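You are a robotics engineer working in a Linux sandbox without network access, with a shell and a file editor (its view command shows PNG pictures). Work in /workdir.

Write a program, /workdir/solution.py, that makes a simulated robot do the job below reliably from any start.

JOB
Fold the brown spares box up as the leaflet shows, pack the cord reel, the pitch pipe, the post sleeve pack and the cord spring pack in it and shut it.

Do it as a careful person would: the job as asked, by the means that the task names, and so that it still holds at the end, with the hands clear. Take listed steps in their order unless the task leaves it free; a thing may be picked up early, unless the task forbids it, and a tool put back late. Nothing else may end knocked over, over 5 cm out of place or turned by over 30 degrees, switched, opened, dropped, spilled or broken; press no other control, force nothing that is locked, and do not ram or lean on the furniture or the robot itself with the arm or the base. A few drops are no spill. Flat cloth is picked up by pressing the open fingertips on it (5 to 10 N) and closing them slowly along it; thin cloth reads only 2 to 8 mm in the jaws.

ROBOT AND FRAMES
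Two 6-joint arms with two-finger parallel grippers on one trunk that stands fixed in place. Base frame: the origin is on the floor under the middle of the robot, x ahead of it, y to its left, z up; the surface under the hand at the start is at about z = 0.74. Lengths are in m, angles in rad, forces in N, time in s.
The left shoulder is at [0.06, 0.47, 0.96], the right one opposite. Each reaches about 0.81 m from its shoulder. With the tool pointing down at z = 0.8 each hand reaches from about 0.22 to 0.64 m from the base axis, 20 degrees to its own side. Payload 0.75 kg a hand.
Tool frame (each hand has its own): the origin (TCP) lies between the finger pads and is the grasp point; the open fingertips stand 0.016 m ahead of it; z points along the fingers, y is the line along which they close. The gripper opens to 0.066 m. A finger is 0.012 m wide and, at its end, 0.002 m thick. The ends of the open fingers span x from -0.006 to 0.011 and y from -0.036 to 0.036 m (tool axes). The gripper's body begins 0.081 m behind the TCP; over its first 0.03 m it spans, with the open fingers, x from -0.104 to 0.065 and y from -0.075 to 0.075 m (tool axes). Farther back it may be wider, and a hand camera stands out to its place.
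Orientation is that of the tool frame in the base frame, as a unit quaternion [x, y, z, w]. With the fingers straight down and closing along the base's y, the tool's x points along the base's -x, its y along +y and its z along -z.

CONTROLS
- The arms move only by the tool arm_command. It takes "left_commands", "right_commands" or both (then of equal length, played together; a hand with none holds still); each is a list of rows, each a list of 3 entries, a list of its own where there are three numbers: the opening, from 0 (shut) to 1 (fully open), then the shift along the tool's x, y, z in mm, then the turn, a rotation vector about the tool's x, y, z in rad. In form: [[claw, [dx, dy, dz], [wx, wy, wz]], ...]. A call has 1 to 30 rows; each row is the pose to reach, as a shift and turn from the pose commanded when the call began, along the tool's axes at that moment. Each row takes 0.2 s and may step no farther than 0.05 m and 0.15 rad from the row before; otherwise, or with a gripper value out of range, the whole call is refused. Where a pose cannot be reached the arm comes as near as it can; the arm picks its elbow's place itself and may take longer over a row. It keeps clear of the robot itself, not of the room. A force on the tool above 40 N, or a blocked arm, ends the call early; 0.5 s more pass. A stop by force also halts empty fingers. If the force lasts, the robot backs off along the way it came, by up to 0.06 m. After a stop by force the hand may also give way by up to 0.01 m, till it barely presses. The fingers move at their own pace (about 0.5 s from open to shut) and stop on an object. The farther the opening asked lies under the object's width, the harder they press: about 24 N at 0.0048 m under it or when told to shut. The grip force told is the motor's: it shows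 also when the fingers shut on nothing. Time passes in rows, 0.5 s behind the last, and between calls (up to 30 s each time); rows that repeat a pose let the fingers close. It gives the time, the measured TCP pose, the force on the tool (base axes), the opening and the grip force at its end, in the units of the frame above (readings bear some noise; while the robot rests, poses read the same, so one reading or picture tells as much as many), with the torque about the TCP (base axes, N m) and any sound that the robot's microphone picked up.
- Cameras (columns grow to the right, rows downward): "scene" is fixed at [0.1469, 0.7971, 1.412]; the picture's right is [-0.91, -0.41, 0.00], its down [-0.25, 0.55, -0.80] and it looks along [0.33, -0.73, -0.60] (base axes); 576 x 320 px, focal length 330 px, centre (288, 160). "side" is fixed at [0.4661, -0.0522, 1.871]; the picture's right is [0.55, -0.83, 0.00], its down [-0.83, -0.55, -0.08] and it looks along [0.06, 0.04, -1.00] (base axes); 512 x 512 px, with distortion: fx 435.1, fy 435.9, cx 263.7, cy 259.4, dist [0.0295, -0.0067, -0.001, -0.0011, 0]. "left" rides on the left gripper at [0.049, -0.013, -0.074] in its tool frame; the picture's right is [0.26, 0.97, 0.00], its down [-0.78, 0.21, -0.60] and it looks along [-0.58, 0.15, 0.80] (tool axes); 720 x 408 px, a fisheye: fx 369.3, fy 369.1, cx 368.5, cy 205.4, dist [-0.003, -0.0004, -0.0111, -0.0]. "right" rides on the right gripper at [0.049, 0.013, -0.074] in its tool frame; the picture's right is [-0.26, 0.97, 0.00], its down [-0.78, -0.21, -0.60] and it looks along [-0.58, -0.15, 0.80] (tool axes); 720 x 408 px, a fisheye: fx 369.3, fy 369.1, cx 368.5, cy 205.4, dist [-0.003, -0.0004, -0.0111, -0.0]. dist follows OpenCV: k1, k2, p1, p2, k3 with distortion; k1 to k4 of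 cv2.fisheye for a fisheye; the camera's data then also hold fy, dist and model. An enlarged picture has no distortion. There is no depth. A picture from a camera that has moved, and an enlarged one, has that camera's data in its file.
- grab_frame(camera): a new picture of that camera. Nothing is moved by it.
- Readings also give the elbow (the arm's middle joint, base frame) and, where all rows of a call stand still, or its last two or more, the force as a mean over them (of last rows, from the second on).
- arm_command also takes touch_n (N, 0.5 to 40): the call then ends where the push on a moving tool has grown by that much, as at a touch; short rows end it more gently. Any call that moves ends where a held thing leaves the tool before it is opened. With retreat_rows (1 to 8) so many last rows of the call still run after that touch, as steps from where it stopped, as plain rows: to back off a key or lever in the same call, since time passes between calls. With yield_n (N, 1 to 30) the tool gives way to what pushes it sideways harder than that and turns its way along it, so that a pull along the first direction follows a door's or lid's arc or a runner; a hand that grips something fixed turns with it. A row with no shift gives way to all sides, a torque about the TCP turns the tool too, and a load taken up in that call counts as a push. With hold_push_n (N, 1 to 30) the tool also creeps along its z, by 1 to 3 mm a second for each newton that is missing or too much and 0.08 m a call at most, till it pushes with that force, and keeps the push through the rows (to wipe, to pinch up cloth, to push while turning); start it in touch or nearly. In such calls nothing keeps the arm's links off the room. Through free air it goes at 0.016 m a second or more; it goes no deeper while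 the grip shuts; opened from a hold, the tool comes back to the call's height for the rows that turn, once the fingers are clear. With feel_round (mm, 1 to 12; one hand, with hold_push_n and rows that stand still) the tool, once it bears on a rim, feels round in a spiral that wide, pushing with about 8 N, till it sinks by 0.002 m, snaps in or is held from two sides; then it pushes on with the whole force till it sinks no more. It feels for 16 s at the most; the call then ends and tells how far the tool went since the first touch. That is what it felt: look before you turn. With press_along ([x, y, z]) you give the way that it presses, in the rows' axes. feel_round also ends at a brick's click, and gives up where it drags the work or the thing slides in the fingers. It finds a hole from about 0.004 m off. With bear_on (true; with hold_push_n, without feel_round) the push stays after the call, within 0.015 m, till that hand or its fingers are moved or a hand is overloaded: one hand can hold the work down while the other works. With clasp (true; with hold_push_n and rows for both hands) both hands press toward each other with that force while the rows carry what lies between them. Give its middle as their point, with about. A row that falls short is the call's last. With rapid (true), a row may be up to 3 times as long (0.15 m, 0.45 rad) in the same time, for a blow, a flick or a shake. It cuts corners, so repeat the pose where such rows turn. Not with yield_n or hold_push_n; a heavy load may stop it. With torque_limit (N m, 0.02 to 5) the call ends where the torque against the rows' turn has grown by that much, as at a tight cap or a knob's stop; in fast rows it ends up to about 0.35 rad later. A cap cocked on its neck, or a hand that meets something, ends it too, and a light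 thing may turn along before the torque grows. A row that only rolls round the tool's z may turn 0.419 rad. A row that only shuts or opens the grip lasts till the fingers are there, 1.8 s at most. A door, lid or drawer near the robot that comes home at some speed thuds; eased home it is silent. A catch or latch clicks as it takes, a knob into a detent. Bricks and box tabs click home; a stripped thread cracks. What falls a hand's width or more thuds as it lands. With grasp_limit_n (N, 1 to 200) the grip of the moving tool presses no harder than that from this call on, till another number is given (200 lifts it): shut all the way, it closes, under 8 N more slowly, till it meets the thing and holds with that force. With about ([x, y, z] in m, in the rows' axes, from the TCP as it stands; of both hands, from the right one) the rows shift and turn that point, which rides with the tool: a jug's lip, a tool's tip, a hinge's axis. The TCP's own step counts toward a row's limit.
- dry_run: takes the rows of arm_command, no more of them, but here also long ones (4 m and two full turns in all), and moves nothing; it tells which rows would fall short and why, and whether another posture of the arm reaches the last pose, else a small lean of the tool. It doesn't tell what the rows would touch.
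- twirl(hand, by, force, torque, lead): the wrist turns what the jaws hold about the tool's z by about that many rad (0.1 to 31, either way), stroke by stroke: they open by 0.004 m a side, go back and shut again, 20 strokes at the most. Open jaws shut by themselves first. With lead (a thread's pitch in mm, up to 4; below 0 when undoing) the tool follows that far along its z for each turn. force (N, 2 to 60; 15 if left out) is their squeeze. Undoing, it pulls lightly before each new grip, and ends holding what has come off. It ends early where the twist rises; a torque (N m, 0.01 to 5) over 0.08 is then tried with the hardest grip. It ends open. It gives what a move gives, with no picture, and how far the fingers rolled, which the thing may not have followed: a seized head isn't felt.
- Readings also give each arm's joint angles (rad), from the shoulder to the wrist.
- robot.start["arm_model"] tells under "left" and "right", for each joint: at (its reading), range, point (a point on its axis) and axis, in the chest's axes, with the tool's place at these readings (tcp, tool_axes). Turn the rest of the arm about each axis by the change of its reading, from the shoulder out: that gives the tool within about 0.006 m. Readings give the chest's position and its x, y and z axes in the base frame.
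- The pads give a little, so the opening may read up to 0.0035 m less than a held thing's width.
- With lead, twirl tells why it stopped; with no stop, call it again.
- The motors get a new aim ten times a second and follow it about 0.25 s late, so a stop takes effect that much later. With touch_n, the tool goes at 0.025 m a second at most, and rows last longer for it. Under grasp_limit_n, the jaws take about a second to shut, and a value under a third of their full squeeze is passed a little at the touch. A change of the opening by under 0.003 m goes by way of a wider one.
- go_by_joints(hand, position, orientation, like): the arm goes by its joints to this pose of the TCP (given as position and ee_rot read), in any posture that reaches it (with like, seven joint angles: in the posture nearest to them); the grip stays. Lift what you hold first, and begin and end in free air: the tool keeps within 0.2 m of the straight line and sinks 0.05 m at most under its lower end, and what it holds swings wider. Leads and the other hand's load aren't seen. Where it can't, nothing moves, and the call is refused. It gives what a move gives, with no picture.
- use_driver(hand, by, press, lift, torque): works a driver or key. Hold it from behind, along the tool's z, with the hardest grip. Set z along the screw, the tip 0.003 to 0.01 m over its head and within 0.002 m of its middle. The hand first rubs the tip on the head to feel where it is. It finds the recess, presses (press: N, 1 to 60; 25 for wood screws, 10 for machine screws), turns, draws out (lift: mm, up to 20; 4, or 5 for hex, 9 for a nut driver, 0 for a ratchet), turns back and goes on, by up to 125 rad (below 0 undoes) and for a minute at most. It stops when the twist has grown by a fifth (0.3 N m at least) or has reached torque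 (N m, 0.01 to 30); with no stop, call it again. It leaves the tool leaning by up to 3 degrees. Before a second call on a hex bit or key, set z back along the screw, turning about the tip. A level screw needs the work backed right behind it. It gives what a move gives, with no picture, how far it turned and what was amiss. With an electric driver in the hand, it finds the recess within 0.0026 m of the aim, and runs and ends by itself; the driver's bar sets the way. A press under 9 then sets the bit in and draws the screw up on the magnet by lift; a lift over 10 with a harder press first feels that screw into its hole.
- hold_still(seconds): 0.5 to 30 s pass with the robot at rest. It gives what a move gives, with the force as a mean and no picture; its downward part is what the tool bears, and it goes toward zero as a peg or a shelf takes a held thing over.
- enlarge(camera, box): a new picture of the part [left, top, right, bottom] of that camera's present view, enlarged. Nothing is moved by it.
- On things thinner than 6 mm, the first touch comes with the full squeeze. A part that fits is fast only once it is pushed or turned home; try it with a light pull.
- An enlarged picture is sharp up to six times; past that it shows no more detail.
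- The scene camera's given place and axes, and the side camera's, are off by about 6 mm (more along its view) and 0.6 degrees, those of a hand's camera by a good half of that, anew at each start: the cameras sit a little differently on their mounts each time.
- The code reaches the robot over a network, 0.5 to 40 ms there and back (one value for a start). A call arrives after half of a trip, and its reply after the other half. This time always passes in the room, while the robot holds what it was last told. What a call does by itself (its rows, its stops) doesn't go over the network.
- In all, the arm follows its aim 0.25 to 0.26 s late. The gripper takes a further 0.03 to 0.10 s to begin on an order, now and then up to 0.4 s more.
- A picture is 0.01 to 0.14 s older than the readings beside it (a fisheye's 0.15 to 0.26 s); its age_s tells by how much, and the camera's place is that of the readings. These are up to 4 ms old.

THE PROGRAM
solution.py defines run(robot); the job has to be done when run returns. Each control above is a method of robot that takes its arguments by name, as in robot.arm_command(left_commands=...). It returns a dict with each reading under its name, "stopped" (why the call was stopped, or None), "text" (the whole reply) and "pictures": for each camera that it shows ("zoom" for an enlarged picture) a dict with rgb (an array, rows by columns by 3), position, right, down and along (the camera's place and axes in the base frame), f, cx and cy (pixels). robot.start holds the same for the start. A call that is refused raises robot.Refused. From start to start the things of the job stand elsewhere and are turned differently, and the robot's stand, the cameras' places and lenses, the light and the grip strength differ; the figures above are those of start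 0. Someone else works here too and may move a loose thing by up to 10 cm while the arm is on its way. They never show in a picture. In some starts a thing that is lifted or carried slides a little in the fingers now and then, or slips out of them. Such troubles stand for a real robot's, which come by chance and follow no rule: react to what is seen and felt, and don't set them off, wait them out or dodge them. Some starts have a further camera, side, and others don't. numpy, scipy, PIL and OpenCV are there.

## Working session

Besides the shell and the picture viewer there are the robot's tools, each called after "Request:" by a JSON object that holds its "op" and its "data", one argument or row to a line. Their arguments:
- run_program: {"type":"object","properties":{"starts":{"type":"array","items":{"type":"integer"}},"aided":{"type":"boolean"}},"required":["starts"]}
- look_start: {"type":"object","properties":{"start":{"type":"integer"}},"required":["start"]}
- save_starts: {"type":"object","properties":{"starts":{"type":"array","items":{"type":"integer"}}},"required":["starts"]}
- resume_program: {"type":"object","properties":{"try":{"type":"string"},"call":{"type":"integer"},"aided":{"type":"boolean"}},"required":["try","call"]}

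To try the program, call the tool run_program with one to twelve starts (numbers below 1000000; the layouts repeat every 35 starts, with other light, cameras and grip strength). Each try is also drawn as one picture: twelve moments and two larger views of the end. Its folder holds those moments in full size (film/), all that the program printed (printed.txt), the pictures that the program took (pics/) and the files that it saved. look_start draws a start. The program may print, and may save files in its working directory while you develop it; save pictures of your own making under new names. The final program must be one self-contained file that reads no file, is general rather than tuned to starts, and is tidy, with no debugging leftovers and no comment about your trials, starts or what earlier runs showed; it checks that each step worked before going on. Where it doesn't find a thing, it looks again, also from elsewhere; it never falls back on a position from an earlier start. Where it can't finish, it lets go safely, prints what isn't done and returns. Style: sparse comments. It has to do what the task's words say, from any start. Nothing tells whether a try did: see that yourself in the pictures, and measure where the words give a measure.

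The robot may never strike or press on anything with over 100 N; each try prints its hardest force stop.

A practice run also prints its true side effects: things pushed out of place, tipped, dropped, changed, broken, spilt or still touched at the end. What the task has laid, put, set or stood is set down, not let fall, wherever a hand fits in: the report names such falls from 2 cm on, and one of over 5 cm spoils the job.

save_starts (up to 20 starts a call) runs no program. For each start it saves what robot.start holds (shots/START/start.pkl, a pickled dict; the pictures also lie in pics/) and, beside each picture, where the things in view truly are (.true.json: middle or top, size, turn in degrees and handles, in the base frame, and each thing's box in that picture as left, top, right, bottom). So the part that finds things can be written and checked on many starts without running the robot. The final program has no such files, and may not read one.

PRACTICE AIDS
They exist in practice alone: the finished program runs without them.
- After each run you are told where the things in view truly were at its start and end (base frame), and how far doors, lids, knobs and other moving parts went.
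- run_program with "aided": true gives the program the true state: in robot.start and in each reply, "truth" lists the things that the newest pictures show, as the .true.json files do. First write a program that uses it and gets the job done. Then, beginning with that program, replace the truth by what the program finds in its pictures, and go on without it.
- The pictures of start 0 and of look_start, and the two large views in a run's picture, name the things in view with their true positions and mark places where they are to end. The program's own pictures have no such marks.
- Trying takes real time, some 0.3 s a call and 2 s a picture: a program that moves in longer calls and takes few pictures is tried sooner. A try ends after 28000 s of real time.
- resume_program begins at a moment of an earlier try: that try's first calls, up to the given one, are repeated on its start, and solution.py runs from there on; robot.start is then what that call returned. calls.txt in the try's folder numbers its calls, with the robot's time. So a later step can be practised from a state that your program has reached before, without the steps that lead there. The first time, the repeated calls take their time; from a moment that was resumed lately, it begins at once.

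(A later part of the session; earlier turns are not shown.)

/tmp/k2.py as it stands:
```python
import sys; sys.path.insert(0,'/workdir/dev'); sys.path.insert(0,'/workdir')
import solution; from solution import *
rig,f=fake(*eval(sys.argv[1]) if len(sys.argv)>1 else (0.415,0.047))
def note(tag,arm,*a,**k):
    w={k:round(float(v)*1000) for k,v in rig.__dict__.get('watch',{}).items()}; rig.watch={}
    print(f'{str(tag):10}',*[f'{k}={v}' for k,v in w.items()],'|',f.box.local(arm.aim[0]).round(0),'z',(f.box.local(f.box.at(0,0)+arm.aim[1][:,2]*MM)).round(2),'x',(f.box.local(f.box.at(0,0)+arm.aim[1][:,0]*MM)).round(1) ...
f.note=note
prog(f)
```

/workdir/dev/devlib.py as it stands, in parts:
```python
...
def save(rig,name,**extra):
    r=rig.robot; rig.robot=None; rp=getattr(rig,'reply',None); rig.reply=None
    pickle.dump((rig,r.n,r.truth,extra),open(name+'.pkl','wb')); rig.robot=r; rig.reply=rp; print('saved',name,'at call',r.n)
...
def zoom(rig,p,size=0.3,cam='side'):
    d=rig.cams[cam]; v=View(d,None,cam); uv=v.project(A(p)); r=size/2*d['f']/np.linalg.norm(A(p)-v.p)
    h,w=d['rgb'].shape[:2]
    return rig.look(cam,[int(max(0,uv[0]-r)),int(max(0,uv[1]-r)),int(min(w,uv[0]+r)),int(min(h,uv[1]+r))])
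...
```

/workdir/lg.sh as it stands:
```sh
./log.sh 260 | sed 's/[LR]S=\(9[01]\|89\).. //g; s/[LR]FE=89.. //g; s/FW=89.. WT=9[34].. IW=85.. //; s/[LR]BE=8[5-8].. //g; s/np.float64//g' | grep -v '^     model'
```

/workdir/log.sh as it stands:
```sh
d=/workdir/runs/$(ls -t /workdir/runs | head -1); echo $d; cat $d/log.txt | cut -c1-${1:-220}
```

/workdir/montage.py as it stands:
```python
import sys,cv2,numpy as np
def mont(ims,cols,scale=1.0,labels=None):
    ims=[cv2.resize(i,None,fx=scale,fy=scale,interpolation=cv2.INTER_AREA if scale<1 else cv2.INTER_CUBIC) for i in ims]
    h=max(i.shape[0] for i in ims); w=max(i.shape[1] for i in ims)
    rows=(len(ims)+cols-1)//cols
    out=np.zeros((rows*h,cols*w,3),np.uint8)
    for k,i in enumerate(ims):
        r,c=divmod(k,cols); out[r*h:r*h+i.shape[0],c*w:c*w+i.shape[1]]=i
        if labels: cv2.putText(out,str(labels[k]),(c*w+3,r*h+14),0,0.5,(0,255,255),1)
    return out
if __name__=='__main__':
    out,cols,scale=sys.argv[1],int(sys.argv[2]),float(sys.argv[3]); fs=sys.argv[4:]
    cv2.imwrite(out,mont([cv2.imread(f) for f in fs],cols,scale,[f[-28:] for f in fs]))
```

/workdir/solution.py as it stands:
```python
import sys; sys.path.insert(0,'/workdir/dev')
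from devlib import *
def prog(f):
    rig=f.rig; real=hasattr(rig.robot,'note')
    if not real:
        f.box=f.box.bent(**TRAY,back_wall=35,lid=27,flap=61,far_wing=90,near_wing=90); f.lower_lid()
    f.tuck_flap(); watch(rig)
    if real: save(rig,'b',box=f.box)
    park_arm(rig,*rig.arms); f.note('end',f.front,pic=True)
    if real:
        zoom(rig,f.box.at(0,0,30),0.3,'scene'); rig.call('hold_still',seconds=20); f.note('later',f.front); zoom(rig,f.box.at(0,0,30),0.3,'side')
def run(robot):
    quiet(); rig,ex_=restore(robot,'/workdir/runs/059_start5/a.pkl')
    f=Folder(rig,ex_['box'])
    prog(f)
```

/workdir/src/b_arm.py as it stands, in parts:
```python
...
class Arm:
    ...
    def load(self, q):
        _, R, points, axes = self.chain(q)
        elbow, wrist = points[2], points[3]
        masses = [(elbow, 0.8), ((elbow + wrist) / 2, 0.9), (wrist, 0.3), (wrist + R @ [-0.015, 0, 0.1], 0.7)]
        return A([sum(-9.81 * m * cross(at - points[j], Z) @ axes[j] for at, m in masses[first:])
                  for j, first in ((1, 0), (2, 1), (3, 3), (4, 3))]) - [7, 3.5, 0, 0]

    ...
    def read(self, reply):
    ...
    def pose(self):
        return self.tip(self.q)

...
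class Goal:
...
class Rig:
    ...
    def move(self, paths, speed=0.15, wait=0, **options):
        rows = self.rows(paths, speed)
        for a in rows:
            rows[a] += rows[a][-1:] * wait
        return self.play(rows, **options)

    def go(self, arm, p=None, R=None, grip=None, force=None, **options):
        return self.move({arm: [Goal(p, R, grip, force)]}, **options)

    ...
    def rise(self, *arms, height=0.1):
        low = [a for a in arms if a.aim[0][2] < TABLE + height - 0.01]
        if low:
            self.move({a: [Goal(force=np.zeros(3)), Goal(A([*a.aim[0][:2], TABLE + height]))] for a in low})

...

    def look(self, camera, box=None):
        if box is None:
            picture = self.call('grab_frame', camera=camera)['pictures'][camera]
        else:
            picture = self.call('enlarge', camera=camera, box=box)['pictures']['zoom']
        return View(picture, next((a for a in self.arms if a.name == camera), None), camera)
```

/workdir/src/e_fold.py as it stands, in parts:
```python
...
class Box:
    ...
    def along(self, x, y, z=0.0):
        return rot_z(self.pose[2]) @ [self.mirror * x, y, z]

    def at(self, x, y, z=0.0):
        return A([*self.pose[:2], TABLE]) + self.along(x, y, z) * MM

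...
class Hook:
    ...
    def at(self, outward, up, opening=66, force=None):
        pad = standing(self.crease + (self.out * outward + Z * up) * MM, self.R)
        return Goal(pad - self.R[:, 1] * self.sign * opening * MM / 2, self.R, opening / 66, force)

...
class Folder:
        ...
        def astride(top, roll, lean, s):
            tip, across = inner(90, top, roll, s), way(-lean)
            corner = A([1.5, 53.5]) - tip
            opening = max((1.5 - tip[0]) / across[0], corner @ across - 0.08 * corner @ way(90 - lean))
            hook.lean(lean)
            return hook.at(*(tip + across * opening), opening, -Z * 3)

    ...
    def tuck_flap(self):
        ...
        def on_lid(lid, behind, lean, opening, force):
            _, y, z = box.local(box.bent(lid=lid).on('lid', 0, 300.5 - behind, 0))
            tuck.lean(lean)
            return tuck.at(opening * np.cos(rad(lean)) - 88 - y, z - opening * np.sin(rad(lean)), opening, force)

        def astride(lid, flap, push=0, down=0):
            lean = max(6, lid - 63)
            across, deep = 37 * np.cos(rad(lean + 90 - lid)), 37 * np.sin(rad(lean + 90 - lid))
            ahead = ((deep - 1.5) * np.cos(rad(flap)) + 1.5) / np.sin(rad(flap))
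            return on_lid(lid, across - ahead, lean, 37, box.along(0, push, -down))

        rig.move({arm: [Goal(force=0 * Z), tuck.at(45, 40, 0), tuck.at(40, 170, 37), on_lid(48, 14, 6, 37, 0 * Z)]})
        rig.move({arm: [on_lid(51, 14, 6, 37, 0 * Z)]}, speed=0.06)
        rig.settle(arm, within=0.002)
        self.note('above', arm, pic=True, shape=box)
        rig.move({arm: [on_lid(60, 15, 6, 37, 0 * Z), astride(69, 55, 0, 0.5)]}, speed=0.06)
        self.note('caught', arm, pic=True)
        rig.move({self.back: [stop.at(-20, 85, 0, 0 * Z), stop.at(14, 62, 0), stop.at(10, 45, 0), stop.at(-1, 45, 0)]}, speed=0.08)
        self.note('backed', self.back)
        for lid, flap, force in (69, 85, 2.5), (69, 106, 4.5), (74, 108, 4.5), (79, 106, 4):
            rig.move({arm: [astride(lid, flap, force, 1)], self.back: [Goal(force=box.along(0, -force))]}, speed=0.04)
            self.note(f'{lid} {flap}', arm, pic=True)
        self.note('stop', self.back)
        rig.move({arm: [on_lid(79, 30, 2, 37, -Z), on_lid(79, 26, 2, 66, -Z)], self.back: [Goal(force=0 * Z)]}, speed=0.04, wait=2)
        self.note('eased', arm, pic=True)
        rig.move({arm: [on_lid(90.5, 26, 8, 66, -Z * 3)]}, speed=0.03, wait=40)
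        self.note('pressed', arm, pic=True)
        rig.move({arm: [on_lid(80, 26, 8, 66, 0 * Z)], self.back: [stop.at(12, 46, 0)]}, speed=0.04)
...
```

```bash
cd /workdir && ./lg.sh | tail -32; python3 montage.py v/m.png 4 0.8 $(ls runs/061_start5/pics/*zoom.png | tail -4)
```

```text
/workdir/runs/061_start5
  above: p [  0.4 -46.9 144.8] err [ 0.4 -0.3 -0.8] F [ 0. -0. -5.] w 37.0 N 0 [390]  | RBE=90.0 LBE=90.3 WT=92.9 IW=86.3 BW=90.5 LID=61.9 FL=61.3 RW=91.0 LW=90.0 | box [0.371, -0.011, 0.741] 171.0 0
  caught: p [ -1.4 -64.  107.9] err [-1.4  0.3  4.7] F [-3. -2.  2.] w 37.0 N 0 [393]  | RBE=90.0 LBE=90.0 FW=89.5 WT=92.9 IW=86.3 BW=90.5 LID=66.6 FL=63.2 RW=91.0 LW=90.0 | box [0.371, -0.012, 0.741] 171.0 0
  backed: p [ 2.2 89.8 45. ] err [ 2.2  2.8 -1.5] F [-4.  5.  3.] w 0.0 N 18 [395]  | RBE=90.0 LBE=90.0 FW=89.5 WT=92.9 IW=86.3 BW=90.5 LID=66.8 FL=63.2 RW=91.0 LW=90.0 | box [0.371, -0.012, 0.741] 171.0 0
  69 85: p [  0.2 -54.5 106.5] err [0.2 0.8 6.8] F [-7. -9.  2.] w 37.5 N 1 [398]  | RBE=89.6 LBE=89.6 FW=89.5 WT=92.9 IW=86.3 BW=89.9 LID=66.5 FL=80.4 RW=91.0 LW=90.0 | box [0.371, -0.015, 0.741] 171.0 0
  69 106: p [  0.7 -47.  105. ] err [0.7 3.  7.3] F [ -8. -12.   2.] w 37.9 N 2 [401]  | RBE=89.6 LBE=89.6 FW=89.5 WT=92.9 IW=86.3 BW=89.5 LID=66.3 FL=104.0 RW=91.0 LW=90.0 | box [0.372, -0.015, 0.742] 170.0 0
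  74 108: p [ -0.2 -50.2  89.3] err [-0.2  2.7  3.7] F [9. 4. 0.] w 37.9 N 2 [404]  | RBE=89.6 LBE=89.6 FW=89.5 WT=92.9 IW=86.3 BW=89.5 LID=72.7 FL=109.8 RW=91.0 LW=90.0 | box [0.371, -0.015, 0.742] 171.0 0
  79 106: p [  0.1 -53.2  77.3] err [0.1 2.6 3.7] F [ 7.  3. -2.] w 37.9 N 2 [407]  | RBE=89.6 LBE=89.6 FW=89.5 WT=92.9 IW=86.3 BW=89.5 LID=77.6 FL=109.5 RW=91.0 LW=90.0 | box [0.372, -0.015, 0.742] 171.0 0
  stop: p [ 2.  88.3 44.5] err [ 2.   1.3 -2.1] F [-2.  7.  2.] w 0.0 N 18 [408]  | RBE=89.6 LBE=89.6 FW=89.5 WT=92.9 IW=86.3 BW=89.5 LID=77.6 FL=109.5 RW=91.0 LW=90.0 | box [0.372, -0.015, 0.742] 171.0 0
  eased: p [ -1.2 -80.1  79.7] err [-1.2  0.5  0.8] F [ 8.  7. -2.] w 65.9 N 0 [411]  | RBE=90.0 LBE=90.0 FW=89.5 WT=92.9 IW=86.3 BW=90.5 LID=76.9 FL=64.0 RW=91.0 LW=90.0 | box [0.373, 0.003, 0.741] 170.0 0
  pressed: p [ -0.9 -82.5  55.4] err [-0.9  0.6  7. ] F [1. 2. 9.] w 65.9 N 0 [416]  | RBE=90.0 LBE=90.0 FW=90.3 WT=92.9 IW=86.3 BW=90.5 LID=86.7 FL=32.6 RW=91.0 LW=90.0 | box [0.373, 0.003, 0.741] 170.0 0
  free: p [  0.2 -80.4  74.5] err [0.2 0.3 1.1] F [-0. -0. -4.] w 65.9 N 0 [419]  | RBE=89.5 LBE=89.5 FW=89.5 WT=92.7 IW=86.5 BW=88.8 LID=79.5 FL=50.0 RW=91.0 LW=90.0 | box [0.373, 0.003, 0.741] 170.0 0
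  watch  {'hands': 85, 'plat': 95, '-foot': -470, 'body z': 32, 'elbow': 106, 'q4': 53}
saved b at call 420
  end: p [-103.9 -329.   191.5] err [1.2 1.4 1.5] F [7. 3. 1.] w 65.9 N 0 [424]  | FW=89.5 WT=92.7 IW=86.5 BW=49.5 LID=51.2 FL=53.6 RW=90.8 LW=89.9 | box [0.373, 0.021, 0.741] 168.0 0
  later: p [-105.  -330.5  192.4] err [ 0.  -0.2  2.4] F [ 2.  0. -1.] w 65.9 N 0 [427]  | FW=89.5 WT=92.7 IW=86.5 BW=49.5 LID=51.2 FL=53.6 RW=90.8 LW=89.9 | box [0.373, 0.021, 0.741] 168.0 0
```

View /workdir/v/m.png

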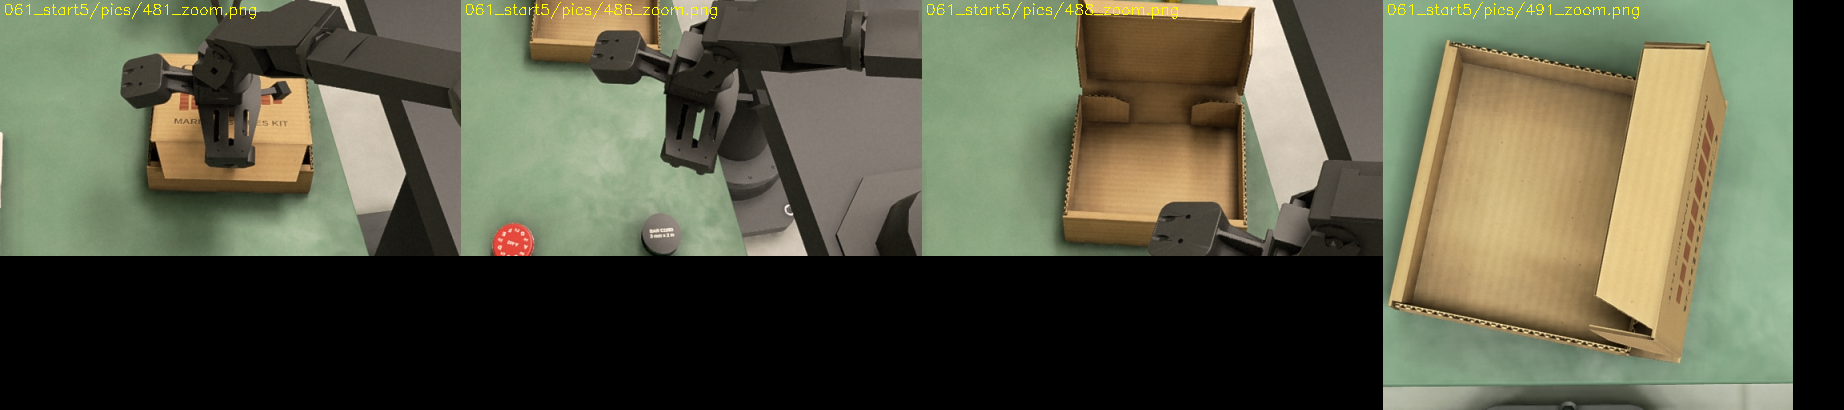

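```bash
cd /workdir && ls runs/061_start5/pics/*zoom.png && python3 - <<'E'
from PIL import Image
import glob
fs=sorted(glob.glob('/workdir/runs/061_start5/pics/*zoom.png'))[3:9]
W=Image.new('RGB',(1800,800))
for k,f in enumerate(fs):
    im=Image.open(f); w,h=im.size; W.paste(im.crop((int(w*.22),int(h*.25),int(w*.78),int(h*.92))).resize((600,400),Image.LANCZOS),(k%3*600,k//3*400))
W.save('/workdir/v/m2.png')
E
grep -n "40[7-9]\|41[01]" runs/061_start5/calls.txt | cut -c1-400 | tail -8
```

```text
runs/061_start5/pics/451_zoom.png
runs/061_start5/pics/454_zoom.png
runs/061_start5/pics/459_zoom.png
runs/061_start5/pics/462_zoom.png
runs/061_start5/pics/465_zoom.png
runs/061_start5/pics/468_zoom.png
runs/061_start5/pics/472_zoom.png
runs/061_start5/pics/478_zoom.png
runs/061_start5/pics/481_zoom.png
runs/061_start5/pics/486_zoom.png
runs/061_start5/pics/488_zoom.png
runs/061_start5/pics/491_zoom.png
407:407 510.8 s grab_frame
408:408 510.8 s grab_frame
409:409 513.2 s arm_command
410:410 513.2 s enlarge
411:411 513.3 s grab_frame
```

View /workdir/v/m2.png

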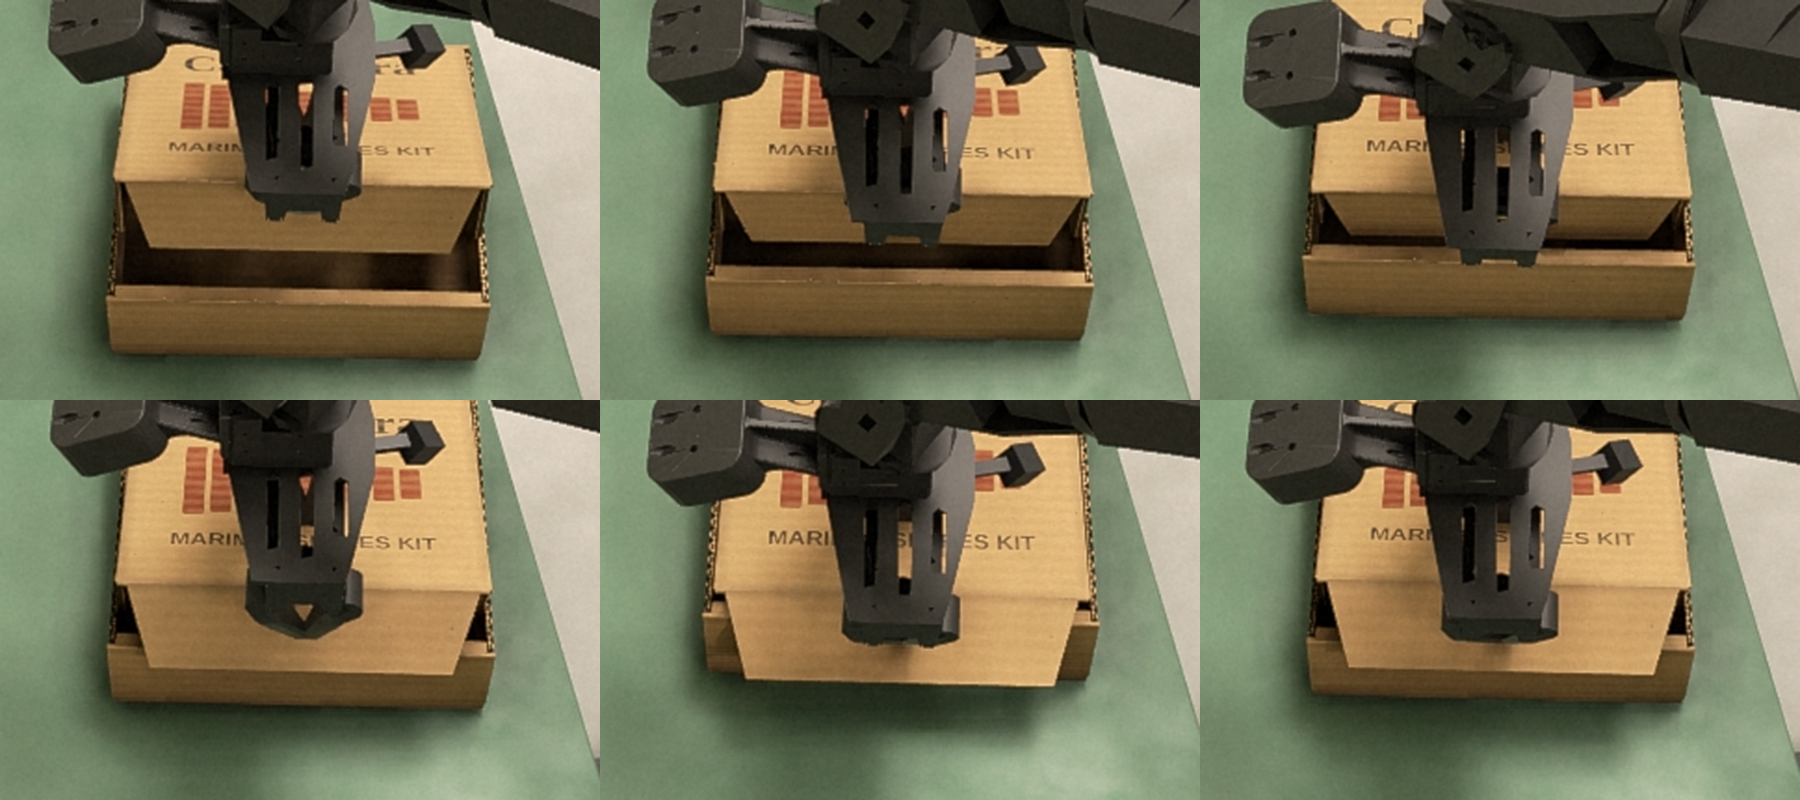

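```bash
cd /workdir
python3 - <<'E'
s=open('/workdir/src/e_fold.py').read()
a=s.index("        for lid, flap, force in (69, 85, 2.5)")
s=s[:a]+'''        for lid, flap, force in (70, 85, 2.5), (70, 106, 4.5), (75, 108, 4.5), (80.5, 104, 4):
            rig.move({arm: [astride(lid, flap, force, 1)], self.back: [Goal(force=box.along(0, -force))]}, speed=0.04)
            self.note(f'{lid} {flap}', arm)
        rig.make_up(arm, -Z)
        self.note('deep', arm, pic=True)
        self.note('stop', self.back)
        down = -arm.force[2]
        rig.move({arm: [astride(80.5, 88, 0, down)], self.back: [Goal(force=0 * Z)]}, speed=0.02)
        self.note('eased', arm, pic=True)
        self.note('stop', self.back)
        rig.move({arm: [on_lid(83, 30, 0, 37, -Z * down)]}, speed=0.03)
        self.note('turned', arm, pic=True)
        rig.move({arm: [on_lid(90.5, 33, -5, 37, -Z * (down + 1))]}, speed=0.03)
        rig.make_up(arm, -Z)
        rig.move({arm: [Goal()]}, wait=40)
        self.note('pressed', arm, pic=True)
        rig.move({arm: [on_lid(80, 33, -5, 37, 0 * Z)], self.back: [stop.at(12, 46, 0)]}, speed=0.04)
        self.note('free', arm, pic=True)
        rig.rise(*rig.arms, height=0.12)
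'''
open('/workdir/src/e_fold.py','w').write(s)
s=open('/workdir/src/b_arm.py').read()
s=s.replace('''    def look(self, camera''','''    def make_up(self, arm, way, most=6):
        """Pushes on along way, by at most that many newtons, till the hand reads as far as it was aimed."""
        for _ in range(3):
            more = min(most, (arm.aim[0] - arm.pose[0]) @ way * 500)
            if more < 0.6:
                break
            most -= more
            self.go(arm, force=arm.force + way * more, speed=0.03, wait=1)

    def look(self, camera''')
open('/workdir/src/b_arm.py','w').write(s)
E
python3 /tmp/k2.py "(0.37,-0.013,-9)" 2>&1 | tail -8 | cut -c1-220
```

```text
stop       | [-0. 87. 47.] z [-0.   -0.77 -0.64] x [-1.  0.  0.] q [ 0.6  0.5  2.1  1.9  0.6 -1. ] 
eased      hands=9000 plat=98 -foot=-420 body z=51 elbow=143 q4=60 | [  0. -61.  71.] z [-0.    0.3  -0.95] x [-1.  0.  0.] q [-0.8  0.6  1.4 -0.3  0.9 -0.5] 
stop       | [-0. 87. 47.] z [-0.   -0.77 -0.64] x [-1.  0.  0.] q [ 0.6  0.5  2.1  1.9  0.6 -1. ] 
turned     hands=9000 plat=98 -foot=-418 body z=51 elbow=118 q4=93 | [  0. -64.  70.] z [-0.  0. -1.] x [-1.  0.  0.] q [-0.9  0.8  1.2  0.   1.2 -0.8] 
pressed    hands=90 plat=98 -foot=-415 body z=51 elbow=109 q4=122 | [ -0. -62.  55.] z [-0.   -0.09 -1.  ] x [-1.  0.  0.] q [-0.9  0.8  1.1  0.1  1.3 -0.8] 
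free       hands=93 plat=96 -foot=-412 body z=52 elbow=105 q4=60 | [ -0. -60.  78.] z [-0.   -0.09 -1.  ] x [-1.  0.  0.] q [-0.9  0.8  1.1  0.1  1.3 -0.8] 
  watch  {'hands': 100, 'plat': 96, '-foot': -404, 'body z': 52, 'elbow': 100, 'q4': 58}
end        hands=100 plat=117 -foot=-385 body z=125 elbow=94 q4=58 | [-103. -331.  190.] z [-0.  0. -1.] x [-1.  -0.3  0. ] q [-0.5 -0.1  2.1  0.   1.2 -0.1] 
```

Request:
{"op": "resume_program", "data": {
  "try": "059_start5",
  "call": 384,
  "aided": true
}}

```text
start 5: the program ran to its end; ended at 555 s after 49 calls; force stops 0; side effects: none; picture: runs/062_start5/film.png
truly, at the start (base frame, m): brown spares box middle [0.419, 0.119, 0.741], turned -172.0 degrees; cord reel middle [0.348, 0.378, 0.751], turned 176.0 degrees; brown spares box inside top [0.419, 0.117, 0.743], turned -172.0 degrees; pitch pipe middle [0.539, 0.362, 0.749], turned -23.0 degrees; post sleeve pack middle [0.317, -0.304, 0.75], turned -81.0 degrees; cord spring pack middle [0.388, -0.306, 0.749], turned -107.0 degrees; brown spares box right lid wing middle [0.34, -0.117, 0.741], turned to 0.0 degrees (shut 90.0, open 0.0); brown spares box right back ear middle [0.314, -0.009, 0.741], turned to 0.0 degrees (shut 90.0, open 0.0); brown spares box lid middle [0.45, -0.098, 0.741], turned to 0.0 degrees (shut 90.0, open 0.0); brown spares box back wall middle [0.435, 0.008, 0.741], turned to -0.0 degrees (shut 90.0, open 0.0); brown spares box front wall middle [0.403, 0.23, 0.741], turned to -0.0 degrees (shut 90.0, open 0.0); brown spares box wall top middle [0.398, 0.259, 0.741], turned to -0.0 degrees (shut 90.0, open 0.0); brown spares box right front ear middle [0.282, 0.213, 0.741], turned to -0.0 degrees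 (shut 90.0, open 0.0); brown spares box inner wall middle [0.394, 0.287, 0.741], turned to -0.0 degrees (shut 90.0, open 0.0); brown spares box lid flap middle [0.465, -0.199, 0.741], turned to 0.0 degrees (shut 90.0, open 0.0); brown spares box right side middle [0.298, 0.102, 0.741], turned to 0.0 degrees (shut 90.0, open 0.0)
truly, at the end (base frame, m): brown spares box middle [0.369, -0.008, 0.741], turned 171.0 degrees; cord reel middle [0.348, 0.378, 0.751], turned 176.0 degrees; brown spares box inside top [0.369, -0.01, 0.743], turned 171.0 degrees; pitch pipe middle [0.539, 0.362, 0.749], turned -23.0 degrees; post sleeve pack middle [0.302, -0.305, 0.75], turned -68.0 degrees; cord spring pack middle [0.391, -0.332, 0.749], turned -91.0 degrees; brown spares box back wall middle [0.355, -0.095, 0.767], turned to 87.7 degrees (shut 90.0, open 0.0); brown spares box wall top middle [0.382, 0.074, 0.792], turned to 92.9 degrees (shut 90.0, open 0.0); brown spares box right front ear middle [0.316, 0.085, 0.767], turned to 89.6 degrees (shut 90.0, open 0.0); brown spares box left back ear middle [0.423, -0.101, 0.767], turned to 89.5 degrees (shut 90.0, open 0.0); brown spares box right back ear middle [0.289, -0.08, 0.767], turned to 89.5 degrees (shut 90.0, open 0.0); brown spares box front wall middle [0.382, 0.077, 0.767], turned to 89.5 degrees (shut 90.0, open 0.0); brown spares box inner wall middle [0.381, 0.07, 0.767], turned to 86.3 degrees (shut 90.0, open 0.0); brown spares box lid flap middle [0.381, 0.066, 0.765], turned to 85.1 degrees (shut 90.0, open 0.0); brown spares box lid middle [0.368, -0.015, 0.789], turned to 94.7 degrees (shut 90.0, open 0.0); brown spares box right side middle [0.274, 0.007, 0.767], turned to 90.2 degrees (shut 90.0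, open 0.0)
truly, parts that move: brown spares box right lid wing turns from 90 (shut) to 0 (open) degrees: 0 at the start, 0 to 91 on the way, 90.4 at the end; brown spares box right back ear turns from 90 (shut) to 0 (open) degrees: 0 at the start, 0 to 90.2 on the way, 89.5 at the end; brown spares box lid turns from 90 (shut) to 0 (open) degrees: 0 at the start, 0 to 94.7 on the way, 94.7 at the end; brown spares box back wall turns from 90 (shut) to 0 (open) degrees: -0 at the start, -0 to 90.5 on the way, 87.7 at the end; brown spares box front wall turns from 90 (shut) to 0 (open) degrees: -0 at the start, -0 to 90.3 on the way, 89.5 at the end; brown spares box wall top turns from 90 (shut) to 0 (open) degrees: -0 at the start, -0 to 93 on the way, 92.9 at the end; brown spares box right front ear turns from 90 (shut) to 0 (open) degrees: -0 at the start, -0 to 89.6 on the way, 89.6 at the end; brown spares box inner wall turns from 90 (shut) to 0 (open) degrees: -0 at the start, -0 to 86.3 on the way, 86.3 at the end
```

```bash
cd /workdir && ./lg.sh | tail -32; python3 montage.py v/m.png 4 0.8 $(ls runs/062_start5/pics/*zoom.png | tail -8)
```

```text
/workdir/runs/062_start5
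  above: p [ -0.4 -46.9 145.3] err [-0.4 -0.3 -0.3] F [11.  9. -0.] w 37.0 N 0 [390]  | RBE=90.0 LBE=90.2 WT=92.9 IW=86.3 BW=90.5 LID=61.8 FL=61.3 RW=91.0 LW=90.0 | box [0.371, -0.011, 0.741] 171.0 0
  caught: p [ -0.9 -63.3 110.5] err [-0.9  1.   7.3] F [1. 2. 4.] w 37.1 N 0 [393]  | RBE=89.9 LBE=89.9 FW=89.5 WT=92.9 IW=86.3 BW=90.4 LID=65.5 FL=63.2 RW=91.0 LW=90.0 | box [0.371, -0.012, 0.741] 171.0 0
  backed: p [ 2.2 90.  45.4] err [ 2.2  3.  -1.2] F [-4.  5.  3.] w 0.0 N 18 [395]  | RBE=90.0 LBE=90.0 FW=89.5 WT=92.9 IW=86.3 BW=90.5 LID=65.7 FL=63.2 RW=91.0 LW=90.0 | box [0.371, -0.012, 0.741] 171.0 0
  70 85: p [  0.7 -54.6 104.9] err [0.7 1.5 7.6] F [ -7. -10.   2.] w 37.5 N 2 [397]  | RBE=89.7 LBE=89.7 FW=89.5 WT=92.9 IW=86.3 BW=90.1 LID=66.8 FL=82.6 RW=91.0 LW=90.0 | box [0.371, -0.015, 0.741] 171.0 0
  70 106: p [  0.7 -49.2 103.7] err [0.7 1.6 8.4] F [ -6. -10.   2.] w 37.8 N 2 [399]  | RBE=89.7 LBE=89.7 FW=89.5 WT=92.9 IW=86.3 BW=90.2 LID=66.4 FL=100.7 RW=91.0 LW=90.0 | box [0.371, -0.015, 0.742] 171.0 0
  75 108: p [  0.1 -50.9  87.6] err [0.1 2.5 4.4] F [9. 4. 0.] w 37.9 N 2 [401]  | RBE=89.7 LBE=89.7 FW=89.5 WT=92.9 IW=86.3 BW=90.1 LID=72.7 FL=110.1 RW=91.0 LW=90.0 | box [0.371, -0.015, 0.742] 171.0 0
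  80.5 104: p [  0. -54.  74.] err [0.  2.8 4. ] F [ 8.  4. -2.] w 38.1 N 2 [403]  | RBE=89.7 LBE=89.7 FW=89.5 WT=92.9 IW=86.3 BW=90.2 LID=78.2 FL=109.5 RW=91.0 LW=90.0 | box [0.371, -0.015, 0.742] 171.0 0
  deep: p [ -1.4 -56.2  71.5] err [-1.4  0.6  1.5] F [ 5.  0. -0.] w 38.6 N 4 [408]  | RBE=90.0 LBE=90.0 FW=89.5 WT=92.9 IW=86.3 BW=90.4 LID=79.0 FL=105.4 RW=91.0 LW=90.0 | box [0.37, -0.014, 0.742] 171.0 0
  stop: p [ 2.1 86.9 45.6] err [ 2.1 -0.1 -0.9] F [-3.  5.  2.] w 0.0 N 18 [409]  | RBE=90.0 LBE=90.0 FW=89.5 WT=92.9 IW=86.3 BW=90.4 LID=79.0 FL=105.4 RW=91.0 LW=90.0 | box [0.37, -0.014, 0.742] 171.0 0
  eased: p [ -3.4 -62.7  66.7] err [-3.4 -1.7 -4. ] F [ 7.  7. -1.] w 37.2 N 1 [412]  | RBE=89.5 LBE=89.5 FW=89.5 WT=92.9 IW=86.3 BW=88.9 LID=83.3 FL=93.9 RW=91.0 LW=90.0 | box [0.369, -0.01, 0.741] 171.0 0
  stop: p [ 1.8 86.9 45.4] err [ 1.8 -0.1 -1.1] F [-2.  1.  1.] w 0.0 N 18 [413]  | RBE=89.5 LBE=89.5 FW=89.5 WT=92.9 IW=86.3 BW=88.9 LID=83.3 FL=93.9 RW=91.0 LW=90.0 | box [0.369, -0.01, 0.741] 171.0 0
  turned: p [ -1.  -65.1  67.6] err [-1.  -1.3 -2.5] F [-8. -9.  2.] w 36.8 N 0 [416]  | RBE=89.4 LBE=89.4 FW=89.5 WT=92.9 IW=86.3 BW=87.1 LID=87.3 FL=90.7 RW=90.6 LW=89.7 | box [0.369, -0.008, 0.741] 171.0 0
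  pressed: p [ -0.8 -64.1  51.4] err [-0.8 -2.3 -3.1] F [-3. -5.  5.] w 36.5 N 0 [421]  | RBE=89.5 LBE=89.5 FW=89.5 WT=92.9 IW=86.3 BW=87.6 LID=94.7 FL=85.1 LW=89.6 | box [0.369, -0.008, 0.741] 171.0 0
  free: p [  0.6 -58.8  78.4] err [0.6 0.8 0.2] F [ 0. -1. -4.] w 37.0 N 0 [424]  | RBE=89.5 LBE=89.5 FW=89.5 WT=92.9 IW=86.3 BW=87.7 LID=94.7 FL=85.1 LW=89.6 | box [0.369, -0.008, 0.741] 171.0 0
  watch  {'hands': 85, 'plat': 95, '-foot': -470, 'body z': 32, 'elbow': 99, 'q4': 53}
saved b at call 425
  end: p [-104.1 -330.1  190.1] err [1.  0.2 0.1] F [6. 3. 0.] w 37.0 N 0 [429]  | RBE=89.5 LBE=89.5 FW=89.5 WT=92.9 IW=86.3 BW=87.7 LID=94.7 FL=85.1 RW=90.4 | box [0.369, -0.008, 0.741] 171.0 0
  later: p [-106.  -331.6  190.3] err [-0.9 -1.3  0.3] F [ 3.  2. -1.] w 37.0 N 0 [432]  | RBE=89.5 LBE=89.5 FW=89.5 WT=92.9 IW=86.3 BW=87.7 LID=94.7 FL=85.1 RW=90.4 | box [0.369, -0.008, 0.741] 171.0 0
```

View /workdir/v/m.png

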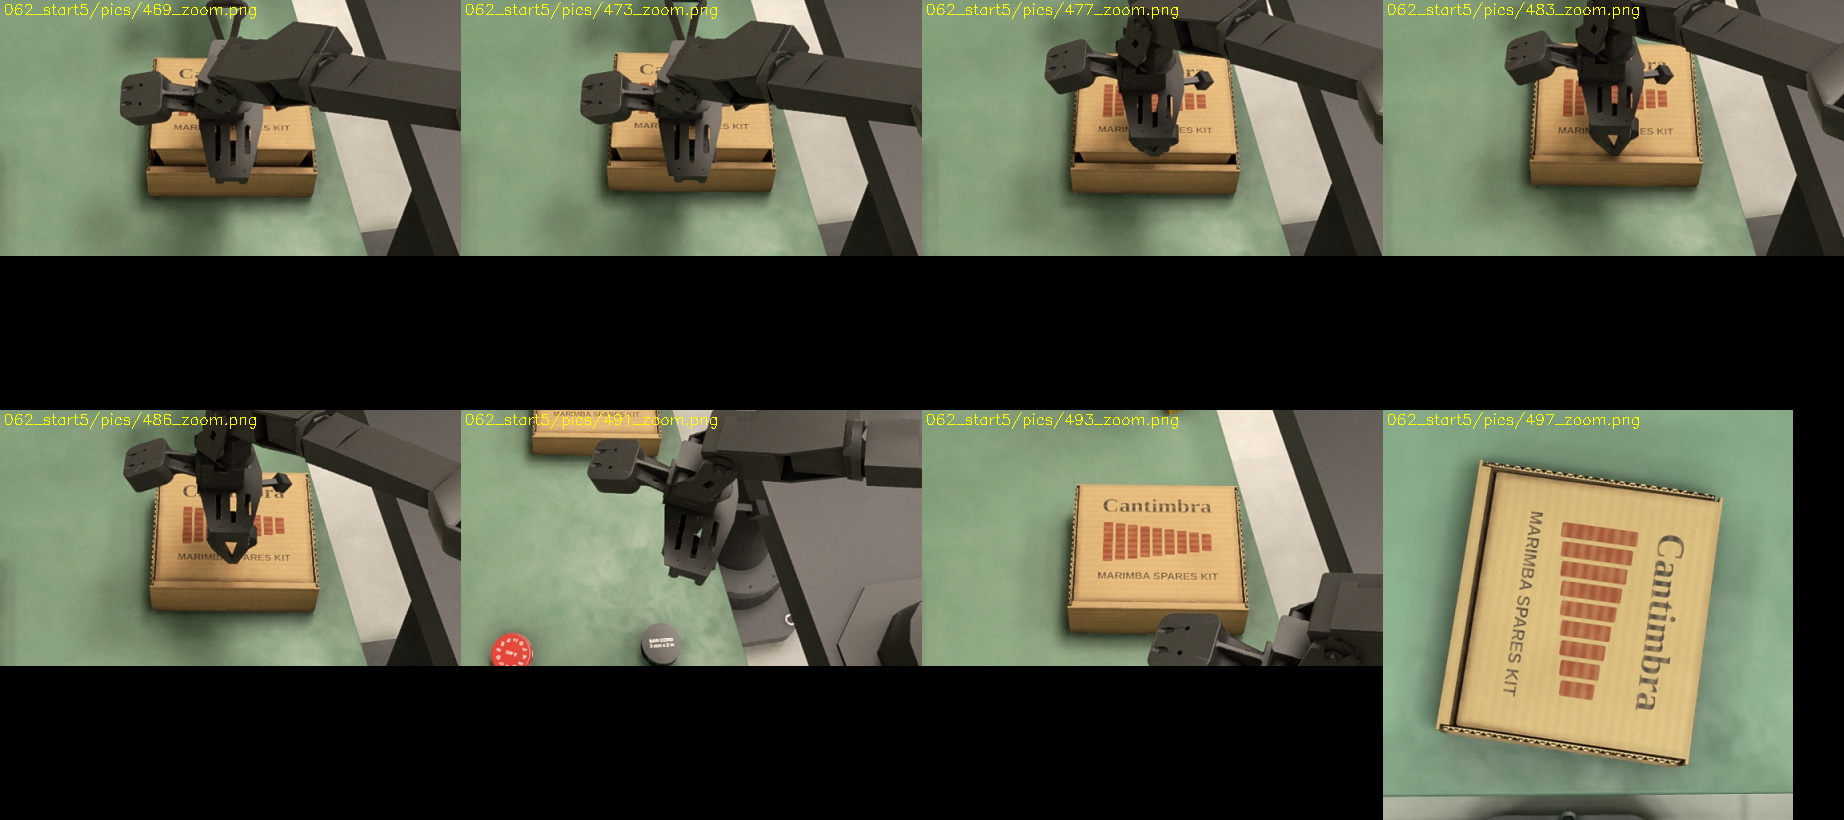

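```bash
cd /workdir
cp -r src /workdir/dev/src_062; cat dev/layouts.py; ls v | head -50; python3 - <<'E'
import pickle,numpy as np
np.set_printoptions(precision=2,suppress=True)
L=pickle.load(open('/workdir/dev/layouts.pkl','rb'))
print(type(L), list(L[5].keys()))
for n in range(35):
    s=pickle.load(open(f'/workdir/shots/{n}/start.pkl','rb')); P=s['pictures']
    print(n,{c:(np.array(P[c]['position']).round(2).tolist(),P[c]['rgb'].shape[:2],round(P[c]['f']),P[c].get('model')) for c in P if c in('scene','side')})
E
```

```text
import sys; sys.path.insert(0,'/workdir/dev'); sys.path.insert(0,'/workdir')
from devlib import *
import json,cam
from montage import mont
ims=[];L={}
for s in range(35):
    th={}
    for f in glob.glob(f'/workdir/shots/{s}/pics/*.true.json'):
        for t in json.load(open(f))['things']: th[t['name']]=t
    c=cam.load(f'/workdir/shots/{s}/pics/000_side.png')
    res=0.004
    im=cam.ortho(c,(0,0),-np.pi/2,(-0.65,0.65),(0.1,0.85),res,0.74)[:,:,::-1].copy()
    px=lambda p:np.stack([(-p[...,1]+0.65)/res,(0.85-p[...,0])/res],-1)
    b=th['brown spares box']; m=1 if abs(b['yaw'])>90 else -1
    pose=A([0.39,0.10*m,np.pi*(m>0)])
    cv2.polylines(im,[px(placed(pose,np.c_[OUTLINE,0*OUTLINE[:,0]])).astype(np.int32)],True,(255,255,0),1)
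    for n,col in(('cord reel',(0,0,0)),('pitch pipe',(0,0,255)),('post sleeve pack',(0,255,255)),('cord spring pack',(255,0,0))):
        if n in th: cv2.circle(im,tuple(px(A(th[n]['centre'])).astype(int)),8,col,1)
    ims.append(im); L[s]=th
pickle.dump(L,open('/workdir/dev/layouts.pkl','wb'))
cv2.imwrite('/workdir/v/m.png',mont(ims,5,1,list(range(35))))
cal.pkl
m.png
m2.png
o.png
p.png
<class 'dict'> ['brown spares box', 'cord reel', 'brown spares box inside', 'pitch pipe', 'post sleeve pack', 'cord spring pack', 'brown spares box right lid wing', 'brown spares box right back ear', 'brown spares box lid', 'brown spares box back wall', 'brown spares box front wall', 'brown spares box wall top', 'brown spares box right front ear', 'brown spares box inner wall', 'brown spares box lid flap', 'brown spares box right side']
0 {'scene': ([0.15, 0.8, 1.41], (320, 576), 330, None), 'side': ([0.47, -0.05, 1.87], (512, 512), 435, 'radial')}
1 {'scene': ([0.36, 1.12, 1.53], (320, 576), 440, None), 'side': ([0.23, 0.08, 1.85], (512, 512), 385, 'radial')}
2 {'scene': ([0.3, 1.07, 1.69], (320, 576), 440, None), 'side': ([0.46, 0.02, 1.82], (512, 512), 417, 'radial')}
3 {'scene': ([0.18, -0.98, 1.74], (320, 576), 440, None), 'side': ([0.1, -0.39, 2.1], (512, 512), 648, 'radial')}
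4 {'scene': ([0.13, -0.76, 1.44], (320, 576), 322, None), 'side': ([0.2, 0.13, 1.77], (512, 512), 421, 'radial')}
5 {'scene': ([0.49, 0.59, 1.59], (320, 576), 299, None), 'side': ([0.23, 0.01, 1.78], (512, 512), 440, 'radial')}
6 {'scene': ([0.15, -0.79, 1.9], (320, 576), 393, None), 'side': ([0.14, -0.05, 1.83], (512, 512), 400, 'radial')}
7 {'scene': ([0.58, 0.6, 1.57], (320, 576), 287, None), 'side': ([0.08, 0.02, 1.83], (512, 512), 400, 'radial')}
8 {'scene': ([0.25, -0.76, 1.53], (320, 576), 305, None), 'side': ([0.13, 0.08, 1.82], (512, 512), 448, 'radial')}
9 {'scene': ([0.31, 0.74, 1.41], (320, 576), 341, None), 'side': ([0.22, -0.02, 1.83], (512, 512), 492, 'radial')}
10 {'scene': ([-0.23, 0.74, 1.89], (320, 576), 440, None), 'side': ([-0.13, -0.08, 2.15], (512, 512), 504, 'radial')}
11 {'scene': ([0.76, 0.57, 1.59], (320, 576), 342, None), 'side': ([0.21, 0.08, 1.84], (512, 512), 468, 'radial')}
12 {'scene': ([0.21, -0.78, 1.4], (320, 576), 367, None), 'side': ([0.55, -0.04, 1.85], (512, 512), 499, 'radial')}
13 {'scene': ([0.17, -0.99, 1.72], (320, 576), 440, None), 'side': ([0.12, 0.12, 1.79], (512, 512), 423, 'radial')}
14 {'scene': ([0.18, 0.75, 1.85], (320, 576), 421, None), 'side': ([0.3, -0.26, 1.8], (512, 512), 435, 'radial')}
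15 {'scene': ([-0.31, -1.25, 1.84], (320, 576), 440, None), 'side': ([0.15, -0.03, 1.87], (512, 512), 416, 'radial')}
16 {'scene': ([0.18, -0.8, 1.34], (320, 576), 363, None), 'side': ([0.18, 0.11, 1.76], (512, 512), 474, 'radial')}
17 {'scene': ([0.09, -0.68, 1.39], (320, 576), 326, None), 'side': ([0.62, 0.11, 1.8], (512, 512), 394, 'radial')}
18 {'scene': ([-0.06, 0.68, 1.99], (320, 576), 409, None), 'side': ([-0.06, 0.1, 2.17], (512, 512), 590, 'radial')}
19 {'scene': ([-0.48, 1.65, 2.05], (320, 576), 440, None), 'side': ([0.53, -0.03, 1.9], (512, 512), 490, 'radial')}
20 {'scene': ([0.25, -0.92, 1.89], (320, 576), 420, None), 'side': ([0.52, -0.08, 1.9], (512, 512), 411, 'radial')}
21 {'scene': ([0.64, 0.76, 1.57], (320, 576), 313, None), 'side': ([-0.19, 1.23, 2.06], (512, 512), 698, 'radial')}
22 {'scene': ([0.62, -0.6, 1.54], (320, 576), 341, None), 'side': ([0.01, -0.2, 2.08], (512, 512), 698, 'radial')}
23 {'scene': ([0.03, 0.84, 1.39], (320, 576), 396, None), 'side': ([0.11, -0.28, 2.17], (512, 512), 671, 'radial')}
24 {'scene': ([-0.14, 1.05, 1.63], (320, 576), 440, None), 'side': ([0.45, 0.23, 2.21], (512, 512), 601, 'radial')}
25 {'scene': ([0.88, -0.59, 1.6], (320, 576), 289, None), 'side': ([0.31, 0.74, 1.6], (512, 512), 478, 'radial')}
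26 {'scene': ([-0.14, 1.09, 2.11], (320, 576), 440, None), 'side': ([0.11, 0.03, 1.82], (512, 512), 406, 'radial')}
27 {'scene': ([-0.05, 0.82, 1.38], (320, 576), 440, None), 'side': ([0.59, 0.12, 1.86], (512, 512), 402, 'radial')}
28 {'scene': ([0.77, -0.56, 1.61], (320, 576), 283, None), 'side': ([-0.33, 0.91, 2.15], (512, 512), 698, 'radial')}
29 {'scene': ([0.04, 0.69, 1.69], (320, 576), 306, None), 'side': ([0.04, -0.02, 1.91], (512, 512), 346, 'radial')}
30 {'scene': ([0.66, 1.1, 1.78], (320, 576), 410, None), 'side': ([-0.36, -0.96, 2.04], (512, 512), 698, 'radial')}
31 {'scene': ([0.12, 0.83, 1.45], (320, 576), 381, None), 'side': ([0.16, 0.08, 1.85], (512, 512), 422, 'radial')}
32 {'scene': ([0.11, -0.77, 1.5], (320, 576), 385, None), 'side': ([0.13, 0.25, 1.83], (512, 512), 522, 'radial')}
33 {'scene': ([-0.36, 0.74, 2.2], (320, 576), 440, None), 'side': ([0.08, -0.25, 2.04], (512, 512), 698, 'radial')}
34 {'scene': ([-0.57, -0.64, 2.2], (320, 576), 440, None), 'side': ([0.03, 0.24, 2.21], (512, 512), 662, 'radial')}
```

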